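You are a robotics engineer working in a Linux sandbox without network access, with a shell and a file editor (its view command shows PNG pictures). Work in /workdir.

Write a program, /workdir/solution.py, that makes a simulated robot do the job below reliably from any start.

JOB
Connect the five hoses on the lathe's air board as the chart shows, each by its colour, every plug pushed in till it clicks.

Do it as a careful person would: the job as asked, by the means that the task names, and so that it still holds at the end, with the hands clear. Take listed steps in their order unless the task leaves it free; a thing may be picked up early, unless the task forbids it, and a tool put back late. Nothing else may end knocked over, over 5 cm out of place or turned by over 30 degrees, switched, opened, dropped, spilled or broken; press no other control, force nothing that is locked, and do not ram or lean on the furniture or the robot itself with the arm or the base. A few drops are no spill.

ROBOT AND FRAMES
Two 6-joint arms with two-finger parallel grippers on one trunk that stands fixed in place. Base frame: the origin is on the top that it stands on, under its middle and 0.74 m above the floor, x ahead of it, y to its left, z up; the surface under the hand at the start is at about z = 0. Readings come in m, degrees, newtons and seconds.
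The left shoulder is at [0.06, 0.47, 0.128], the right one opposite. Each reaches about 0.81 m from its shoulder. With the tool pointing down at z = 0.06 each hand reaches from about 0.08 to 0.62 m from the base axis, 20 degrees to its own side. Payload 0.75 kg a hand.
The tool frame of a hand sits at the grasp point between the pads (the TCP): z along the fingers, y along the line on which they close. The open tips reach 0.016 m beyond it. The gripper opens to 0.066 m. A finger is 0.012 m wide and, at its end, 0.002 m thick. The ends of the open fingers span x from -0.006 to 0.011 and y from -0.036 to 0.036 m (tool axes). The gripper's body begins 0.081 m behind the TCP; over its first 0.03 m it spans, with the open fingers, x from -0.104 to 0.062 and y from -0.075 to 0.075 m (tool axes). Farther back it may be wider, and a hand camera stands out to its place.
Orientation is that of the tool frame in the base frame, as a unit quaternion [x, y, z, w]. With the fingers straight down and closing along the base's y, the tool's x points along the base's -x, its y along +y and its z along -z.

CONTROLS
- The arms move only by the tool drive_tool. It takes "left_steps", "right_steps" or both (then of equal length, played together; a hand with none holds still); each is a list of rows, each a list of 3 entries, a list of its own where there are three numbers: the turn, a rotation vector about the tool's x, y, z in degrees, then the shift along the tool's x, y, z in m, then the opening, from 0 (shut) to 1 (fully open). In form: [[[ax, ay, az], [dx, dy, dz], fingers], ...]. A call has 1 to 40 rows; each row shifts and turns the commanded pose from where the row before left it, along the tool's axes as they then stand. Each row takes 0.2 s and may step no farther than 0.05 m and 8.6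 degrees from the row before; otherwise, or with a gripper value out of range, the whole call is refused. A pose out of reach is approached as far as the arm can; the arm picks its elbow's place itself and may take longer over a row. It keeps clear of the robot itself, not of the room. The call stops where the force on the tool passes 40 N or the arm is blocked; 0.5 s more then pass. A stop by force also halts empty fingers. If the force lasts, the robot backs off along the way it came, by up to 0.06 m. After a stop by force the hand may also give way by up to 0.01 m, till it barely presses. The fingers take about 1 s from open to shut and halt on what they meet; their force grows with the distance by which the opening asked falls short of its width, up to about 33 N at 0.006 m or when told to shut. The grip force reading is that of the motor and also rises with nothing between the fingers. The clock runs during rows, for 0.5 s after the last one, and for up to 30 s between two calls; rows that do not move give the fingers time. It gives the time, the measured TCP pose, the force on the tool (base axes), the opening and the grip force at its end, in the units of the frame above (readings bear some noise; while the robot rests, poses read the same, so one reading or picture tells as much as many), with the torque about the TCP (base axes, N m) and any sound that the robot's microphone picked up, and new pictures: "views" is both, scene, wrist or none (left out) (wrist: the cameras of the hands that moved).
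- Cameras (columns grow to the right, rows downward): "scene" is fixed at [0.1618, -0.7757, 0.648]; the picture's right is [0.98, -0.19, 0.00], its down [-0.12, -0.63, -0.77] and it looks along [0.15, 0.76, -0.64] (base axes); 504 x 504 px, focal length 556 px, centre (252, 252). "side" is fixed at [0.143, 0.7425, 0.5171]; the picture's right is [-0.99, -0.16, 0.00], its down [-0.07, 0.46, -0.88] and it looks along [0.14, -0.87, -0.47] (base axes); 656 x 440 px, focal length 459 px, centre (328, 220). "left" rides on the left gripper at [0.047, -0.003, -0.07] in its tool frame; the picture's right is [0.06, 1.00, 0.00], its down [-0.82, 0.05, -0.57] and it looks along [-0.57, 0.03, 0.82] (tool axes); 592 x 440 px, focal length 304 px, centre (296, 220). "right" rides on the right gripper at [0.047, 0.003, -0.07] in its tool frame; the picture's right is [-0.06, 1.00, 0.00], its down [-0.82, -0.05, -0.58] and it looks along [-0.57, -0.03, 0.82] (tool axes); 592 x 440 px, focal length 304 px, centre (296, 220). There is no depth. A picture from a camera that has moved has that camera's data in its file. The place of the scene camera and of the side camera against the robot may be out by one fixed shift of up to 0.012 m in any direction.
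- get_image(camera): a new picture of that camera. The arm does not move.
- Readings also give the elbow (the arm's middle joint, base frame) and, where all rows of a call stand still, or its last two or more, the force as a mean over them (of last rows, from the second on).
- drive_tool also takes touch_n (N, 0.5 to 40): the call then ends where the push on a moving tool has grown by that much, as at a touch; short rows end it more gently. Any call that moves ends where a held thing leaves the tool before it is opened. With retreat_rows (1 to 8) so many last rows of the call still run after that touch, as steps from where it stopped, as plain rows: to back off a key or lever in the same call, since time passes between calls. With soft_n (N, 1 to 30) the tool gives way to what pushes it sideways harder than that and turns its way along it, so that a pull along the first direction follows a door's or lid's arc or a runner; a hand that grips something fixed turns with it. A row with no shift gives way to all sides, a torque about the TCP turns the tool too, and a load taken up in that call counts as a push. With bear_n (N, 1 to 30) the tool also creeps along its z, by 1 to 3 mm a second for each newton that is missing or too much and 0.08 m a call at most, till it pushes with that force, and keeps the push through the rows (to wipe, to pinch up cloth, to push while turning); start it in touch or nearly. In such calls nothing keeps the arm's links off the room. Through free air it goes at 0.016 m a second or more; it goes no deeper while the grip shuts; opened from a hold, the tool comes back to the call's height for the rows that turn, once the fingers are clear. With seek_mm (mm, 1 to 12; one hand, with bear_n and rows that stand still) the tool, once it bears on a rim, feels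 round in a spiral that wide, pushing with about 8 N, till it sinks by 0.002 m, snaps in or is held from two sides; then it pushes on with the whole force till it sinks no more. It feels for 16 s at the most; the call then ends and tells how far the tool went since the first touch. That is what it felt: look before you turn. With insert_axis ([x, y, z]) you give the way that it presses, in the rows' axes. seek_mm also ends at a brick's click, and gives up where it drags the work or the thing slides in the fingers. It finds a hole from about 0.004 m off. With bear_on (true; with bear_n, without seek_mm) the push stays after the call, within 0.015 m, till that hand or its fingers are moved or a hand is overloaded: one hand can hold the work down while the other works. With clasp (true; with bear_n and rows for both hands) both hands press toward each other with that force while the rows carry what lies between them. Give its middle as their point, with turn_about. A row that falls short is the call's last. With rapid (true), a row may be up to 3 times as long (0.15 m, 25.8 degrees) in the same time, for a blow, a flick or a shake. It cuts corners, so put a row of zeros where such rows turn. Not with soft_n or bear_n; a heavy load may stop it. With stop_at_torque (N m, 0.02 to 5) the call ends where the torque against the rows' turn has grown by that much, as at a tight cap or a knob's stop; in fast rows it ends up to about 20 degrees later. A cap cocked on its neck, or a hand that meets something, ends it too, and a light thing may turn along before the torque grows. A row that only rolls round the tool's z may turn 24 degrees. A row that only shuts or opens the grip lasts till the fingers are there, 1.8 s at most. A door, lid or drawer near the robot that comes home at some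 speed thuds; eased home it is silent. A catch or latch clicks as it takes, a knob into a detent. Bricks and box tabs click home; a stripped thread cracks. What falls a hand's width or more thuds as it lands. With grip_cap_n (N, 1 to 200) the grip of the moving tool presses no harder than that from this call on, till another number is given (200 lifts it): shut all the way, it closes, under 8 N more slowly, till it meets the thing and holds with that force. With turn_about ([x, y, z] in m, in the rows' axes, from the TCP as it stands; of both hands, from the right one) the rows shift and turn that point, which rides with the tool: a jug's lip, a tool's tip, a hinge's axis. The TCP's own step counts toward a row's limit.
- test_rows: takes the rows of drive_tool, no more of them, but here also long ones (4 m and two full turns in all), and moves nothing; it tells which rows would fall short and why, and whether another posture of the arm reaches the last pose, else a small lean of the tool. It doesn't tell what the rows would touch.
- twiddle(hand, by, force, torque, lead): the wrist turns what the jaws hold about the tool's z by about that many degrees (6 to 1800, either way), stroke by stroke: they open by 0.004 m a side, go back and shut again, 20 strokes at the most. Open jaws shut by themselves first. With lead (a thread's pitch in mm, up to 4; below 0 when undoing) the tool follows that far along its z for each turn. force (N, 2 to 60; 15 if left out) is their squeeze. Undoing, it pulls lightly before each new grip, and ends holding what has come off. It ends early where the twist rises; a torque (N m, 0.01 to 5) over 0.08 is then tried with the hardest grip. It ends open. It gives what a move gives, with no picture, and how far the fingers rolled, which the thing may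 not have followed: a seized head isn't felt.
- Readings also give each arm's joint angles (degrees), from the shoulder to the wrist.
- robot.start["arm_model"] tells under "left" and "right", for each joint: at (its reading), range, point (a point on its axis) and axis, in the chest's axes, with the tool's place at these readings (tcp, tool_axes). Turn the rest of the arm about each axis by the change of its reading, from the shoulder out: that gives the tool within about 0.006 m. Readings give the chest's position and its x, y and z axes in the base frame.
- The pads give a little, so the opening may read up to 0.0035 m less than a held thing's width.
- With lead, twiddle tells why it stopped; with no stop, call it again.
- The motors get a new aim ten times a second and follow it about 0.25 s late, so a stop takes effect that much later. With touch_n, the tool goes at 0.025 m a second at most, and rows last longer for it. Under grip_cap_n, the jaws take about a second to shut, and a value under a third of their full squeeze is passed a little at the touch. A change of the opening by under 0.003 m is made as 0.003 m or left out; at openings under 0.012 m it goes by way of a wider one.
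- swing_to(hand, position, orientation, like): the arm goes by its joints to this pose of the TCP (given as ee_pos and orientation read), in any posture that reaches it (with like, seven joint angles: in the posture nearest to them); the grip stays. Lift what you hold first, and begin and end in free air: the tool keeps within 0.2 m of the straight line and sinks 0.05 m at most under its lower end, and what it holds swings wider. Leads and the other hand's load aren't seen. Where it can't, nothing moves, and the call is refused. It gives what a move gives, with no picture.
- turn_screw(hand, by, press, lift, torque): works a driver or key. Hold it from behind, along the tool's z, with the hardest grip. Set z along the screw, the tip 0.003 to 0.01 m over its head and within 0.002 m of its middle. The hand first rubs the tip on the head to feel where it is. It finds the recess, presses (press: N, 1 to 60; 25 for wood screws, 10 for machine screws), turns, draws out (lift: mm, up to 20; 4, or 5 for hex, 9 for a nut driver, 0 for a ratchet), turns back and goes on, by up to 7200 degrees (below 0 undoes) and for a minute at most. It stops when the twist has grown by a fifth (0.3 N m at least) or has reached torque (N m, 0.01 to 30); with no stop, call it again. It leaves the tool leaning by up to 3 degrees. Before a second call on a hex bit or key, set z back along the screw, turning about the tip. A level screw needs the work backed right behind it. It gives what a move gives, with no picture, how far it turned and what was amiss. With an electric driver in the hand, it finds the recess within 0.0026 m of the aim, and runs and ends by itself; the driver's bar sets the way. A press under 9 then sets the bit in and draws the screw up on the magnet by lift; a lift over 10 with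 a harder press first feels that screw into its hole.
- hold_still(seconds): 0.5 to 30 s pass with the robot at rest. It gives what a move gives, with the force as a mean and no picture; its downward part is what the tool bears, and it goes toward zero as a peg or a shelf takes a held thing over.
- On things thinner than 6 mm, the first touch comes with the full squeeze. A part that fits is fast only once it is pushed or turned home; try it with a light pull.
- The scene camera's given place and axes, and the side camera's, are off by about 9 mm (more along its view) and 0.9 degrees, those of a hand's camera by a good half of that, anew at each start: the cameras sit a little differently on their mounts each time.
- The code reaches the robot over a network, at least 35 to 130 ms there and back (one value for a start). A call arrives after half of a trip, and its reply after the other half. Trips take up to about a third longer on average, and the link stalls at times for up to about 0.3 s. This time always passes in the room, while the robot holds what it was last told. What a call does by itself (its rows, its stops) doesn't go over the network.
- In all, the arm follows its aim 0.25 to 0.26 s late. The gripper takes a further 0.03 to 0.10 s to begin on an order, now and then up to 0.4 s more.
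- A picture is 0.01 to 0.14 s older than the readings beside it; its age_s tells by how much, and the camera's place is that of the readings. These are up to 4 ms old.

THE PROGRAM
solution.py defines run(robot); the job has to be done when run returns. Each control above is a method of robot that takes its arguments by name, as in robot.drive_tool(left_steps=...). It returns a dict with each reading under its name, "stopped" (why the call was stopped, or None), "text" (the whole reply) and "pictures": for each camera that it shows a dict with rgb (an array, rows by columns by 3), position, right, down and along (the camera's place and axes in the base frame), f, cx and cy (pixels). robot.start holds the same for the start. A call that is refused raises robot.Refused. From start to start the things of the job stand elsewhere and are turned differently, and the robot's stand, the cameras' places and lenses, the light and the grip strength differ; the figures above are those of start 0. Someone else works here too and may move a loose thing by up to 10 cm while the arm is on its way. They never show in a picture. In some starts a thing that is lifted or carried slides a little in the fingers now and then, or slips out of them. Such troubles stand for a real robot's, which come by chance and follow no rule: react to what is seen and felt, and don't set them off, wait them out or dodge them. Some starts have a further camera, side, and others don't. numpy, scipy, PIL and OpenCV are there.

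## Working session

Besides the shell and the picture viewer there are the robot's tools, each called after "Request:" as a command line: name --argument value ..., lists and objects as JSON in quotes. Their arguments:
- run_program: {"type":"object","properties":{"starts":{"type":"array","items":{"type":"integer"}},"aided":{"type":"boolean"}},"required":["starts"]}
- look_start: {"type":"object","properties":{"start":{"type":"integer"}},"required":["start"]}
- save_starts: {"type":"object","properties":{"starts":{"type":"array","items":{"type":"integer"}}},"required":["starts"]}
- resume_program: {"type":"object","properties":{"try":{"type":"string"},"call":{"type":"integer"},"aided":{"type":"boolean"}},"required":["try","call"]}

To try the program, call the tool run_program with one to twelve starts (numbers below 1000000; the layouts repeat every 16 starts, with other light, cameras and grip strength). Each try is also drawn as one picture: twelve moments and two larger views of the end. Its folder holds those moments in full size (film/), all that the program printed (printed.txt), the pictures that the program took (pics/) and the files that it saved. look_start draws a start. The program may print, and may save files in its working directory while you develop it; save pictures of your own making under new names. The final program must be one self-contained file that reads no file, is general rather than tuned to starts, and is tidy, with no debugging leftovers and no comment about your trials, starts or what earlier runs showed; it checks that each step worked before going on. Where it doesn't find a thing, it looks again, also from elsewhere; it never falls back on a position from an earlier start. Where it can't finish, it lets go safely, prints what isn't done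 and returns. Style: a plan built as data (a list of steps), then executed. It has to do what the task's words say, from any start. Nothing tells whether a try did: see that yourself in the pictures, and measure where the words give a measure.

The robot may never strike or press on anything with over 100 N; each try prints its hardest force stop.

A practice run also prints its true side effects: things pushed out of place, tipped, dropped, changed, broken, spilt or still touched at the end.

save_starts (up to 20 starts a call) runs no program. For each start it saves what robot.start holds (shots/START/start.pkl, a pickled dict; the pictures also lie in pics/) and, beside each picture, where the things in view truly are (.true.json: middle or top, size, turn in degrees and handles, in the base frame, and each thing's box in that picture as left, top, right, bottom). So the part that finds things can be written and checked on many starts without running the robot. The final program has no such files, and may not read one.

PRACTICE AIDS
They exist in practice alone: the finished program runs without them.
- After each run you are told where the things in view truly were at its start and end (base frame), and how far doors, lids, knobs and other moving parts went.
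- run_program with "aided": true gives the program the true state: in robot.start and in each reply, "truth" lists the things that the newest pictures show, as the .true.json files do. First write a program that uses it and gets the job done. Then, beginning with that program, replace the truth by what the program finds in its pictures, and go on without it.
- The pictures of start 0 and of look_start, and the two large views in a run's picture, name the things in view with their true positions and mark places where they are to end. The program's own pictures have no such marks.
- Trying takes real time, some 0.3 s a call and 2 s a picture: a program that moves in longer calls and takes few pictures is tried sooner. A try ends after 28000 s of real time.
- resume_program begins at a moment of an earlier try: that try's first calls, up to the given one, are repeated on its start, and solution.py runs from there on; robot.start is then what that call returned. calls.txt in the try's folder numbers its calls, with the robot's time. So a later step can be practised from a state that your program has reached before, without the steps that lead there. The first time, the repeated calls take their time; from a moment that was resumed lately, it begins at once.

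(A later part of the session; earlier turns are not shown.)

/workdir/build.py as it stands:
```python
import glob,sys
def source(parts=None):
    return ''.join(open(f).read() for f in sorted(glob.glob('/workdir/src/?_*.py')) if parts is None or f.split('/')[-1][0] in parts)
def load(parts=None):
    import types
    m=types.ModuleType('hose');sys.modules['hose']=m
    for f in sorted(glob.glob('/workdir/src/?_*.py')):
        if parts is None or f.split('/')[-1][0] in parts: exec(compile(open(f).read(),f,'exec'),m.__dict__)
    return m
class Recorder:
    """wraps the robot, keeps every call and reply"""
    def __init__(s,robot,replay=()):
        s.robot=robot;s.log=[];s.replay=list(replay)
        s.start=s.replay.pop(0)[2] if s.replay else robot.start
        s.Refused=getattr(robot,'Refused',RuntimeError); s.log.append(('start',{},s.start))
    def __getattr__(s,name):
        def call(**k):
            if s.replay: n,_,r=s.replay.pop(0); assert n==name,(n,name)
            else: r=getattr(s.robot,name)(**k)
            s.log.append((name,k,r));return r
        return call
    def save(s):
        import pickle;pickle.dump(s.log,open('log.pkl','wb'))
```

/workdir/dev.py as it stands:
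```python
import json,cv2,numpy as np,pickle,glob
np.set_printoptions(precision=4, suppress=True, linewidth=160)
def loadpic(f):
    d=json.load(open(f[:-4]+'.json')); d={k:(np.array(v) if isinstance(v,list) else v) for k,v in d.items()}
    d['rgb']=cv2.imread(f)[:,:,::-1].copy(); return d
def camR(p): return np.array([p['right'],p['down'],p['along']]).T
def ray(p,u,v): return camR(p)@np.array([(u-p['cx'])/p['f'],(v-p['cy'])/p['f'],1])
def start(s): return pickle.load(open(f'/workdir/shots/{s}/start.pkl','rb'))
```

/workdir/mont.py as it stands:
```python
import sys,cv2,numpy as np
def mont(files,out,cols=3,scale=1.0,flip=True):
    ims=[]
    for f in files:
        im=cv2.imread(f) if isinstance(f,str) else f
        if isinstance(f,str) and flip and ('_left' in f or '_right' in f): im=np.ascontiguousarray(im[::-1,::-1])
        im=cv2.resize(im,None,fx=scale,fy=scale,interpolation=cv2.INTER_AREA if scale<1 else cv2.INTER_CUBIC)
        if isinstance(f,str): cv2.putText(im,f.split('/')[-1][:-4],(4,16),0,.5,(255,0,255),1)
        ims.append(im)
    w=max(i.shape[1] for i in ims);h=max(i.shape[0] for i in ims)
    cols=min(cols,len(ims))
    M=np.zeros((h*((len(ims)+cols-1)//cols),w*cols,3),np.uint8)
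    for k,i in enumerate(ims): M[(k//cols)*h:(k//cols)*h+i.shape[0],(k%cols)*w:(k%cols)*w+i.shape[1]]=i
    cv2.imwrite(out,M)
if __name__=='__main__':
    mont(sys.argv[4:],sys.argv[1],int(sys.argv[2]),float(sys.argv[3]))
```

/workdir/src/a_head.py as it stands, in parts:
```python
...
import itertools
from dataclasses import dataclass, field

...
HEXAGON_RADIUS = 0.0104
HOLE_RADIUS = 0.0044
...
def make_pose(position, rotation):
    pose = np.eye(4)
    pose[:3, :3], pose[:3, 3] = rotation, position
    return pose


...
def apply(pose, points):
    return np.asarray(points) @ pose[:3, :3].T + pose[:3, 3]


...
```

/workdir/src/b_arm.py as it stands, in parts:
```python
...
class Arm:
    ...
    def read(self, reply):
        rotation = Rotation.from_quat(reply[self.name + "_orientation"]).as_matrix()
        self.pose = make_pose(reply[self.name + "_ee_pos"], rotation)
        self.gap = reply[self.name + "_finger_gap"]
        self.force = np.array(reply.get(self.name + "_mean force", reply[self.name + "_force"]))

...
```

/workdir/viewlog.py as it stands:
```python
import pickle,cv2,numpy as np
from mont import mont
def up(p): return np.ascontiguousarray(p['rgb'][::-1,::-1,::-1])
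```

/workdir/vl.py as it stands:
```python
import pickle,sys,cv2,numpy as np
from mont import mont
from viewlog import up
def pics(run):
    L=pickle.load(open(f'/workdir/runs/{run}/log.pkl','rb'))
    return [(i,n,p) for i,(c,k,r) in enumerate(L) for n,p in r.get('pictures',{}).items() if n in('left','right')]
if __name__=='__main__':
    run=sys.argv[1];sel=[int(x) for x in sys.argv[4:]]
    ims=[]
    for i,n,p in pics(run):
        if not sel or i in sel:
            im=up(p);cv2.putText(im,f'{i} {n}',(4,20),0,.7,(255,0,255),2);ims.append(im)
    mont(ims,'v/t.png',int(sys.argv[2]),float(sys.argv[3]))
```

View /workdir/v/truth.png

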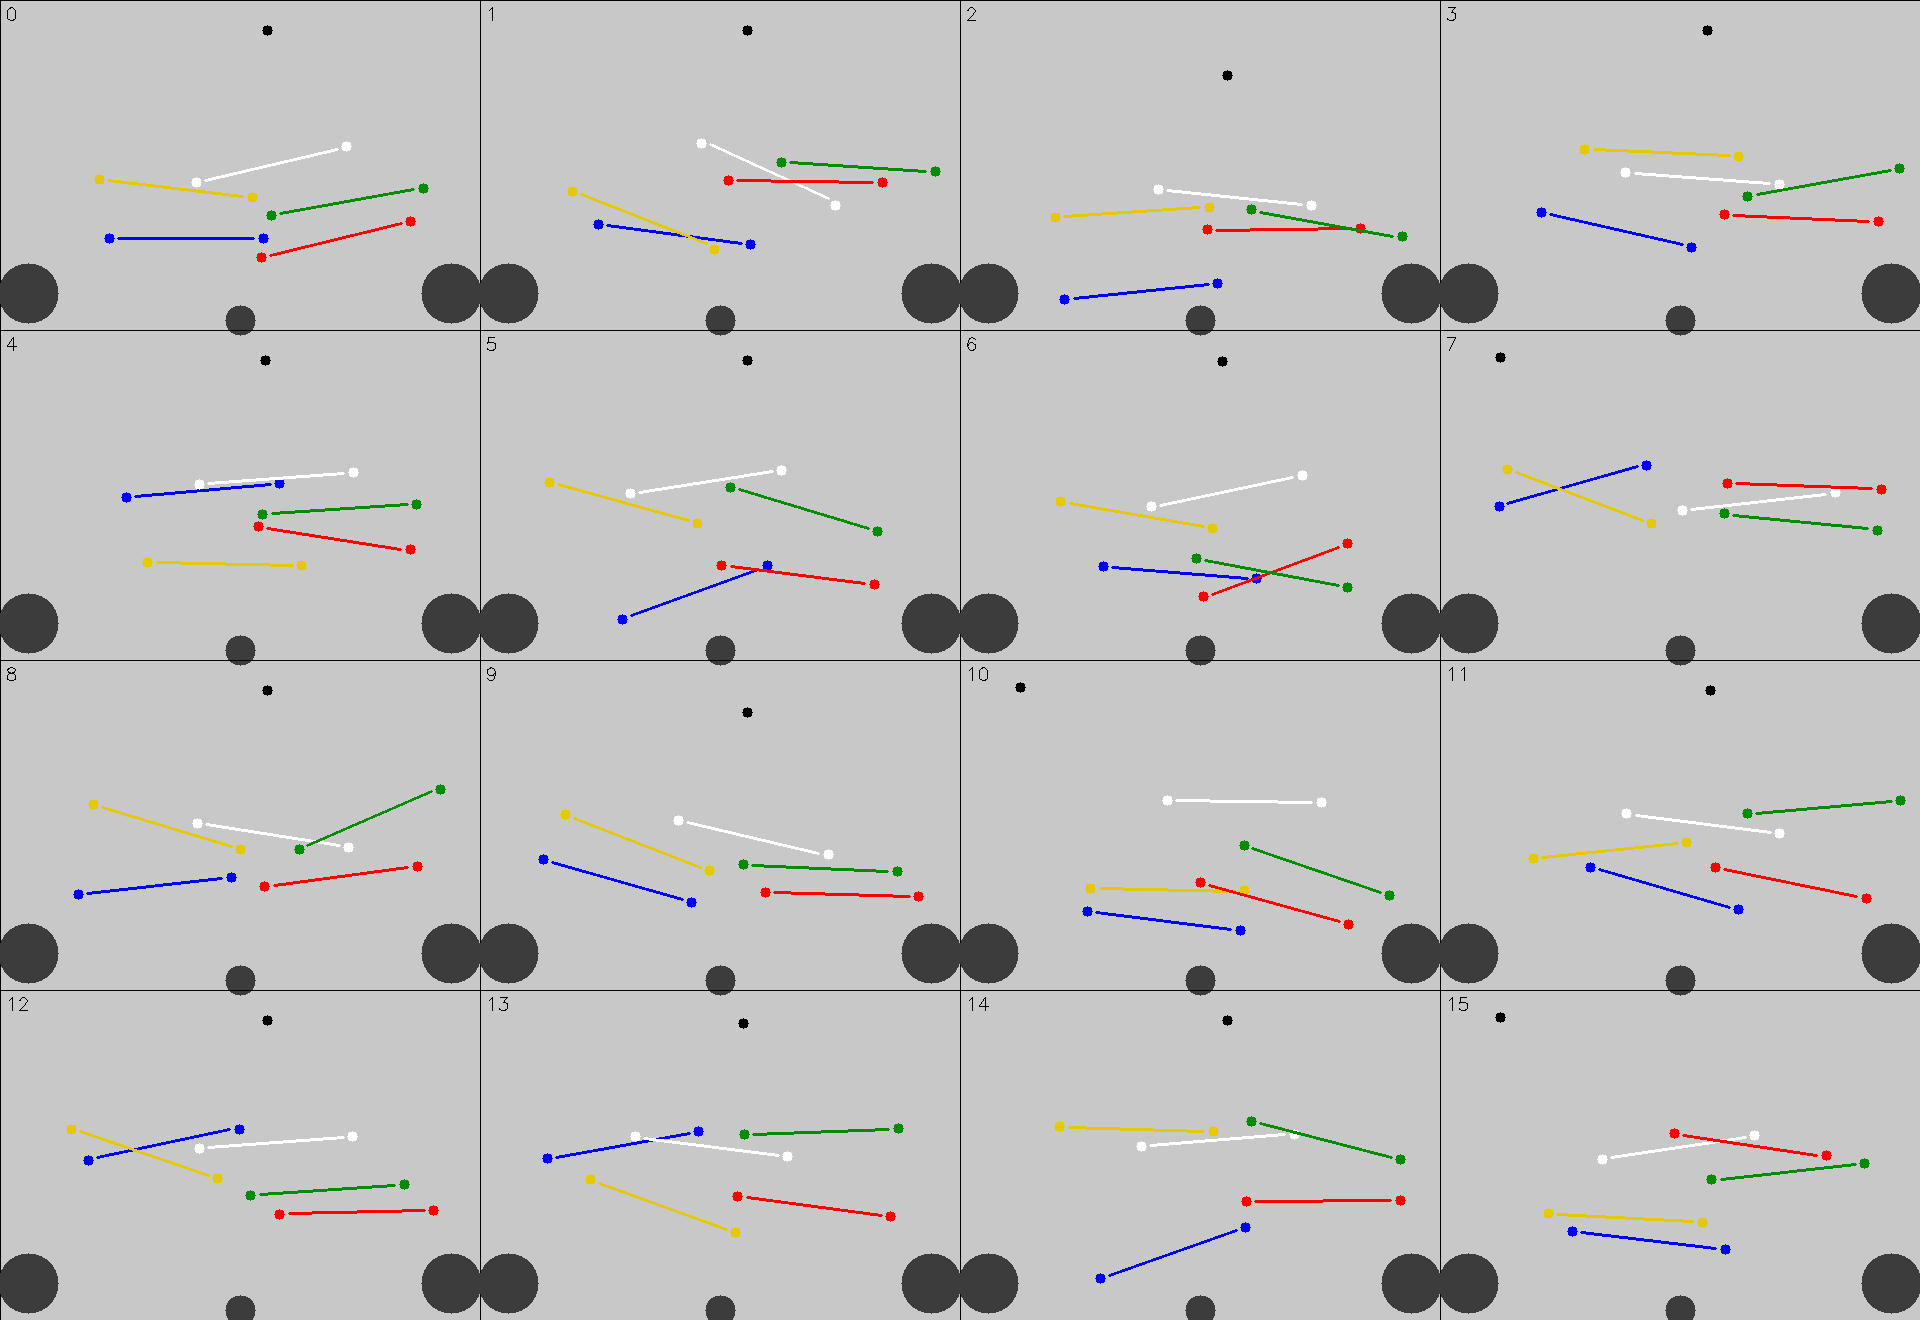

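```bash
cd /workdir; cat > src/c_see.py <<'E'


# ---------------------------------------------------------------- pictures

BENCH_TINT = np.array([0.883, 1.0, 0.891], np.float32)


def ramp(value, low, high):
    return np.clip((value - low) / (high - low), 0, 1)


def camera_pose(picture):
    return make_pose(picture["position"], np.array([picture[key] for key in ("right", "down", "along")]).T)


class View:
    """A picture in balanced colours (the bench has brightness 1) with its camera's pose."""

    def __init__(self, picture, pose, gain=1.0):
        self.colour = cv2.GaussianBlur(picture["rgb"].astype(np.float32), (0, 0), 0.7) * gain
        self.focal = picture["f"]
        self.centre = np.array([picture["cx"], picture["cy"]]) - 0.5
        self.pose = pose

    @property
    def eye(self):
        return self.pose[:3, 3]

    @cached_property
    def likeness(self):
        """For each hose colour, how much each pixel looks like it. Brass counts as yellow."""
        bright = self.colour.max(axis=2)
        r, g, b = np.moveaxis(self.colour, 2, 0) / (bright + 0.08)
        grey = ramp(np.maximum(np.abs(r - b) / 2, np.abs(g - (r + b) / 2)), 0.085, 0.05)
        pale = ramp(self.colour.min(axis=2), 1.25, 1.45)
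        return {"red": ramp(r - np.maximum(g, b), 0.15, 0.35),
                "blue": ramp(b - np.maximum(r, g), 0.12, 0.28),
                "green": ramp(g - np.maximum(r, b), 0.17, 0.28),
                "yellow": ramp(np.minimum(r, 1.15 * g) - b, 0.12, 0.36) * ramp(r - g, -0.1, 0),
                "white": np.maximum(grey * ramp(bright, 0.5, 0.8), pale)}

    def project(self, points, pose=None):
        pose = self.pose if pose is None else pose
        local = (points - pose[:3, 3]) @ pose[:3, :3]
        return local[..., :2] / np.maximum(local[..., 2:], 1e-3) * self.focal + self.centre

    def sample(self, layer, points):
        """A layer's values where a 2D array of points shows; zero outside the picture."""
        return cv2.remap(layer, self.project(points).astype(np.float32), None, cv2.INTER_LINEAR)

    def on_level(self, height):
        """For each pixel, the point at which its ray meets a level plane, and that point's depth."""
        rows, columns = np.indices(self.colour.shape[:2])
        flat = (np.dstack([columns, rows]) - self.centre) / self.focal
        rays = np.dstack([flat, np.ones(rows.shape)]) @ self.pose[:3, :3].T
        depth = (height - self.eye[2]) / np.minimum(rays[..., 2], -1e-3)
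        return self.eye + rays * depth[..., None], depth


def bench_gain(views):
    """The channel gains that give the bench its own tint and a brightness of 1."""
    pixels = []
    for view in views:
        points, _ = view.on_level(0)
        near = (np.abs(points[..., 0] - 0.2) < 0.1) & (np.abs(points[..., 1]) < 0.35)
        pixels.append(view.colour[near])
    pixels = np.concatenate(pixels)
    lit = pixels[pixels[:, 1] > 0.6 * np.percentile(pixels[:, 1], 80)]
    return BENCH_TINT / np.median(lit / lit[:, 1:2], axis=0) / np.median(lit[:, 1])


def fingertip_pixels(views):
    """The ends of the open fingers: of what is dark in every view, the points highest in the picture."""
    dark = np.max([view.colour.max(axis=2) for view in views], axis=0) < 0.55
    labels, _ = ndimage.label(ndimage.binary_opening(dark))
    middle = dark.shape[1] // 2
    tips = []
    for columns in (slice(middle - 150, middle - 40), slice(middle + 40, middle + 150)):
        part = labels[:, columns]
        finger = np.argwhere(part == np.bincount(part[part > 0]).argmax())
        top = finger[finger[:, 0] <= finger[:, 0].min() + 1].mean(axis=0)
        tips.append([top[1] + columns.start, top[0]])
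    return np.array(tips)


def hexagons(view, board, centre, half_size, step):
    """Port hexagons around a point of the board's face, as (match, point in the board's frame)."""
    def grid(half_y, half_z):
        return np.meshgrid(*(np.arange(-round(h / step), round(h / step) + 1) * step for h in (half_y, half_z)))

    y, z = grid(0.0135, 0.0135)
    flats = np.maximum(np.abs(y), np.abs(y) / 2 + np.abs(z) * np.sqrt(0.75))
    pattern = ramp(flats - HEXAGON_RADIUS * np.sqrt(0.75), step, -step) * ramp(np.hypot(y, z) - HOLE_RADIUS, -step, step)
    y, z = grid(*(np.array(half_size) + 0.0135))
    points = centre + np.dstack([0 * y, y, z])
    face = view.sample(view.likeness["yellow"], apply(board, points))
    noise = np.indices(face.shape).sum(axis=0) % 2 * np.float32(0.1)
    match = cv2.matchTemplate(face + noise, pattern.astype(np.float32), cv2.TM_CCOEFF_NORMED)
    peaks = (match == ndimage.maximum_filter(match, round(0.02 / step))) & (match > 0.55)
    found = []
    for row, column in np.argwhere(peaks[1:-1, 1:-1]) + 1:
        near = match[row - 1:row + 2, column - 1:column + 2]
        offset = [(a - c) / (2 * (a - 2 * b + c) - 1e-9) for a, b, c in (near[1], near[:, 1])]
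        margin = len(pattern) // 2
        found.append((match[row, column], points[row + margin, column + margin] + np.r_[0, offset] * step))
    return sorted(found, key=lambda item: -item[0])
E
sed -i 's/^from dataclasses import dataclass, field/from dataclasses import dataclass, field\nfrom functools import cached_property/' src/a_head.py
cat > z.py <<'E'
from vl import *
from dev import *
import build,time;H=build.load('abc')
ims=[]
for run in('012_start1','012_start2','012_start20','012_start13'):
    P=pics(run)
    for arm in('left','right'):
        V=[H.View(p,H.camera_pose(p)) for i,n,p in P if n==arm and i<=3]
        g=H.bench_gain(V);V=[H.View(p,H.camera_pose(p),g) for i,n,p in P if n==arm and i<=3]
        print(run,arm,1/g,H.fingertip_pixels(V).ravel())
        for v in V[1:]:
            t=time.time();o=[]
            for face in np.arange(.28,.56,.03):
                h=H.hexagons(v,H.make_pose([face,-.06,0],np.eye(3)),np.array([0,0,.046]),(.36,.05),.001)
                o.append('%.2f:%d/%.2f'%(face,len(h),np.mean([a for a,b in h[:3]] or [0])))
            print('   ',' '.join(o),round(time.time()-t,2))
        v=V[1];L=v.likeness
        im=sum(L[k][...,None]*np.array(c) for k,c in dict(blue=(255,0,0),yellow=(0,200,230),white=(255,255,255),red=(0,0,255),green=(0,200,0)).items())
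        ims.append(np.clip(im,0,255).astype(np.uint8)[::-1,::-1].copy())
mont(ims,'v/t.png',3,.9)
E
python3 z.py
```

```text
012_start1 left [119.4421 120.2821 119.8697] [175.0526 152.6316 410.125  163.625 ]Traceback (most recent call last):
  File "/workdir/z.py", line 14, in <module>
    h=H.hexagons(v,H.make_pose([face,-.06,0],np.eye(3)),np.array([0,0,.046]),(.36,.05),.001)
  File "/workdir/src/c_see.py", line 98, in hexagons
    match = cv2.matchTemplate(face + noise, pattern.astype(np.float32), cv2.TM_CCOEFF_NORMED)
cv2.error: OpenCV(4.12.0) /io/opencv/modules/imgproc/src/templmatch.cpp:1168: error: (-215:Assertion failed) (depth == CV_8U || depth == CV_32F) && type == _templ.type() && _img.dims() <= 2 in function 'matchTemplate'
```

View /workdir/v/t.png

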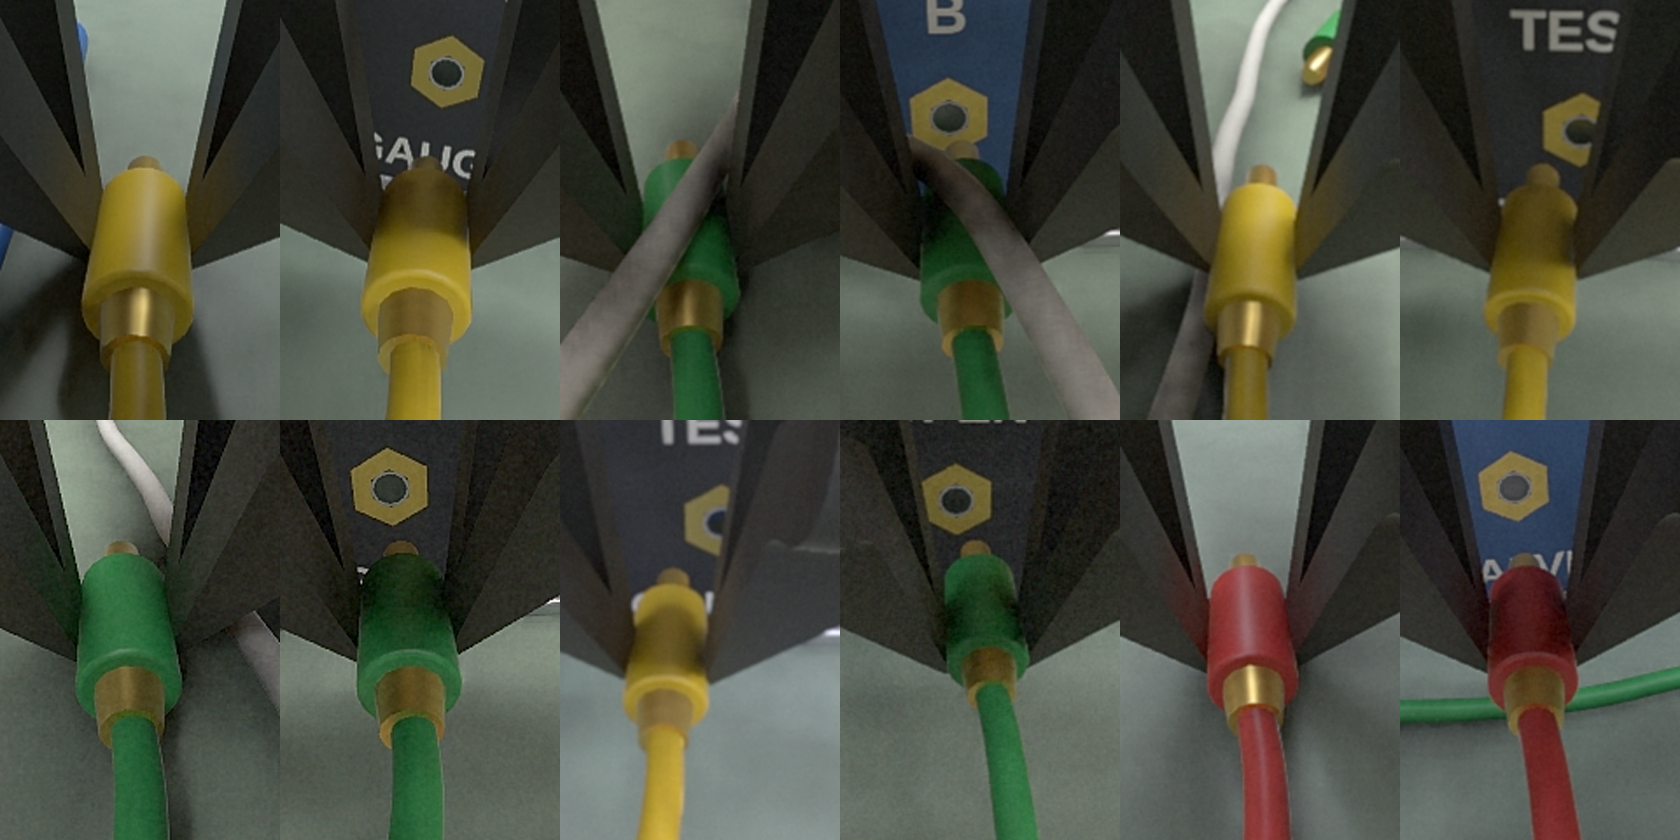

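```bash
cd /workdir; python3 - <<'E'
s=open('src/c_see.py').read()
a=s.index('def hexagons');s=s[:a]+'''def hexagons(view, board, centre, half_size, step):
    """Port hexagons around a point of the board's face, as (match, point in the board's frame)."""
    def grid(halves):
        return np.meshgrid(*(np.arange(-round(h / step), round(h / step) + 1) * step for h in halves))

    reach = 1.3 * HEXAGON_RADIUS
    y, z = grid([reach, reach])
    flats = np.maximum(np.abs(y), np.abs(y) / 2 + np.abs(z) * np.sqrt(0.75)) - HEXAGON_RADIUS * np.sqrt(0.75)
    pattern = ramp(flats, step, -step) * ramp(np.hypot(y, z) - HOLE_RADIUS, -step, step)
    pattern = (pattern - pattern.mean()) / pattern.std() / pattern.size
    y, z = grid(np.add(half_size, reach))
    points = centre + np.dstack([0 * y, y, z])
    colour = view.sample(view.colour, apply(board, points))
    yellow = np.maximum(colour[..., :2].min(axis=2) - colour[..., 2], 0)
    variance = cv2.blur(yellow ** 2, pattern.shape) - cv2.blur(yellow, pattern.shape) ** 2
    match = cv2.filter2D(yellow, -1, pattern) / np.sqrt(variance + 0.02 ** 2)
    peaks = (match == ndimage.maximum_filter(match, len(pattern))) & (match > 0.55)
    margin = len(pattern) // 2
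    found = []
    for row, column in np.argwhere(peaks[margin:-margin, margin:-margin]) + margin:
        near = match[row - 1:row + 2, column - 1:column + 2]
        offset = [(a - c) / (2 * (a - 2 * b + c) - 1e-9) for a, b, c in (near[1], near[:, 1])]
        found.append((match[row, column], points[row, column] + np.r_[0, offset] * step))
    return sorted(found, key=lambda item: -item[0])
'''
s=s.replace('(0, 0), 0.7) * gain','(0, 0), 0.7) * np.float32(gain)')
open('src/c_see.py','w').write(s)
E
python3 z.py
```

```text
012_start1 left [119.4421 120.2821 119.8697] [175.0526 152.6316 410.125  163.625 ]
    0.28:0/0.00 0.31:0/0.00 0.34:0/0.00 0.37:1/0.80 0.40:3/0.90 0.43:3/0.92 0.46:3/0.85 0.49:3/0.70 0.52:1/0.59 0.55:1/0.57 0.15
    0.28:0/0.00 0.31:0/0.00 0.34:0/0.00 0.37:0/0.00 0.40:2/0.88 0.43:3/0.87 0.46:1/0.82 0.49:0/0.00 0.52:0/0.00 0.55:0/0.00 0.14
    0.28:0/0.00 0.31:0/0.00 0.34:0/0.00 0.37:0/0.00 0.40:3/0.77 0.43:3/0.92 0.46:3/0.77 0.49:2/0.64 0.52:0/0.00 0.55:0/0.00 0.14
012_start1 right [118.9066 115.396  110.6383] [190.4615 158.6923 418.9286 144.7143]
    0.28:0/0.00 0.31:0/0.00 0.34:0/0.00 0.37:6/0.84 0.40:6/0.91 0.43:6/0.92 0.46:6/0.82 0.49:0/0.00 0.52:0/0.00 0.55:1/0.58 0.14
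    0.28:0/0.00 0.31:0/0.00 0.34:0/0.00 0.37:0/0.00 0.40:4/0.86 0.43:4/0.91 0.46:0/0.00 0.49:0/0.00 0.52:0/0.00 0.55:0/0.00 0.15
    0.28:0/0.00 0.31:0/0.00 0.34:0/0.00 0.37:1/0.61 0.40:3/0.86 0.43:3/0.92 0.46:3/0.65 0.49:0/0.00 0.52:2/0.58 0.55:2/0.62 0.14
012_start2 left [137.8696 136.8663 131.0971] [187.625  145.6875 407.     160.6667]
    0.28:1/0.56 0.31:2/0.90 0.34:2/0.85 0.37:0/0.00 0.40:0/0.00 0.43:0/0.00 0.46:0/0.00 0.49:1/0.56 0.52:1/0.57 0.55:0/0.00 0.15
    0.28:0/0.00 0.31:0/0.00 0.34:1/0.63 0.37:0/0.00 0.40:0/0.00 0.43:0/0.00 0.46:0/0.00 0.49:0/0.00 0.52:0/0.00 0.55:0/0.00 0.14
    0.28:3/0.64 0.31:3/0.93 0.34:3/0.86 0.37:2/0.62 0.40:1/0.58 0.43:0/0.00 0.46:0/0.00 0.49:0/0.00 0.52:0/0.00 0.55:0/0.00 0.14
012_start2 right [137.5326 134.5827 131.0339] [190.6923 179.6154 419.2941 167.5882]
    0.28:0/0.00 0.31:4/0.83 0.34:4/0.93 0.37:4/0.88 0.40:0/0.00 0.43:0/0.00 0.46:0/0.00 0.49:0/0.00 0.52:0/0.00 0.55:0/0.00 0.15
    0.28:0/0.00 0.31:0/0.00 0.34:4/0.75 0.37:0/0.00 0.40:0/0.00 0.43:0/0.00 0.46:0/0.00 0.49:0/0.00 0.52:0/0.00 0.55:0/0.00 0.14
    0.28:0/0.00 0.31:3/0.78 0.34:4/0.96 0.37:4/0.79 0.40:1/0.60 0.43:2/0.62 0.46:2/0.65 0.49:2/0.66 0.52:2/0.65 0.55:2/0.63 0.15
012_start20 left [141.5757 140.5872 154.4223] [205.4615 155.6923 420.1667 166.6667]
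    0.28:0/0.00 0.31:0/0.00 0.34:0/0.00 0.37:0/0.00 0.40:3/0.82 0.43:4/0.89 0.46:4/0.88 0.49:4/0.86 0.52:2/0.83 0.55:0/0.00 0.14
    0.28:0/0.00 0.31:0/0.00 0.34:0/0.00 0.37:0/0.00 0.40:0/0.00 0.43:4/0.87 0.46:4/0.84 0.49:0/0.00 0.52:0/0.00 0.55:0/0.00 0.14
    0.28:0/0.00 0.31:0/0.00 0.34:0/0.00 0.37:0/0.00 0.40:3/0.73 0.43:3/0.93 0.46:3/0.82 0.49:2/0.67 0.52:1/0.60 0.55:1/0.55 0.14
012_start20 right [126.446  125.0332 124.9712] [194.75   172.75   394.4706 162.6471]
    0.28:0/0.00 0.31:0/0.00 0.34:0/0.00 0.37:2/0.81 0.40:5/0.88 0.43:5/0.91 0.46:5/0.93 0.49:3/0.88 0.52:0/0.00 0.55:0/0.00 0.14
    0.28:0/0.00 0.31:0/0.00 0.34:0/0.00 0.37:0/0.00 0.40:3/0.76 0.43:4/0.89 0.46:1/0.91 0.49:0/0.00 0.52:0/0.00 0.55:0/0.00 0.14
    0.28:0/0.00 0.31:0/0.00 0.34:0/0.00 0.37:0/0.00 0.40:3/0.69 0.43:3/0.93 0.46:3/0.86 0.49:0/0.00 0.52:0/0.00 0.55:1/0.56 0.14
012_start13 left [136.4223 138.9696 149.1059] [187.5294 161.6471 402.0909 171.7273]
    0.28:1/0.57 0.31:0/0.00 0.34:0/0.00 0.37:4/0.76 0.40:4/0.89 0.43:4/0.92 0.46:4/0.89 0.49:4/0.73 0.52:1/0.57 0.55:1/0.57 0.14
    0.28:0/0.00 0.31:0/0.00 0.34:0/0.00 0.37:0/0.00 0.40:3/0.80 0.43:3/0.90 0.46:1/0.81 0.49:0/0.00 0.52:0/0.00 0.55:0/0.00 0.14
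    0.28:0/0.00 0.31:0/0.00 0.34:0/0.00 0.37:0/0.00 0.40:3/0.80 0.43:3/0.95 0.46:4/0.79 0.49:1/0.63 0.52:1/0.59 0.55:0/0.00 0.15
012_start13 right [120.4719 119.8253 126.7023] [198.25   172.875  408.     162.6667]
    0.28:0/0.00 0.31:0/0.00 0.34:0/0.00 0.37:1/0.73 0.40:6/0.87 0.43:6/0.93 0.46:6/0.93 0.49:7/0.88 0.52:1/0.68 0.55:0/0.00 0.14
    0.28:0/0.00 0.31:0/0.00 0.34:0/0.00 0.37:0/0.00 0.40:2/0.60 0.43:5/0.93 0.46:2/0.80 0.49:0/0.00 0.52:0/0.00 0.55:0/0.00 0.14
    0.28:0/0.00 0.31:0/0.00 0.34:0/0.00 0.37:0/0.00 0.40:3/0.63 0.43:3/0.91 0.46:3/0.92 0.49:4/0.70 0.52:0/0.00 0.55:1/0.59 0.14
```

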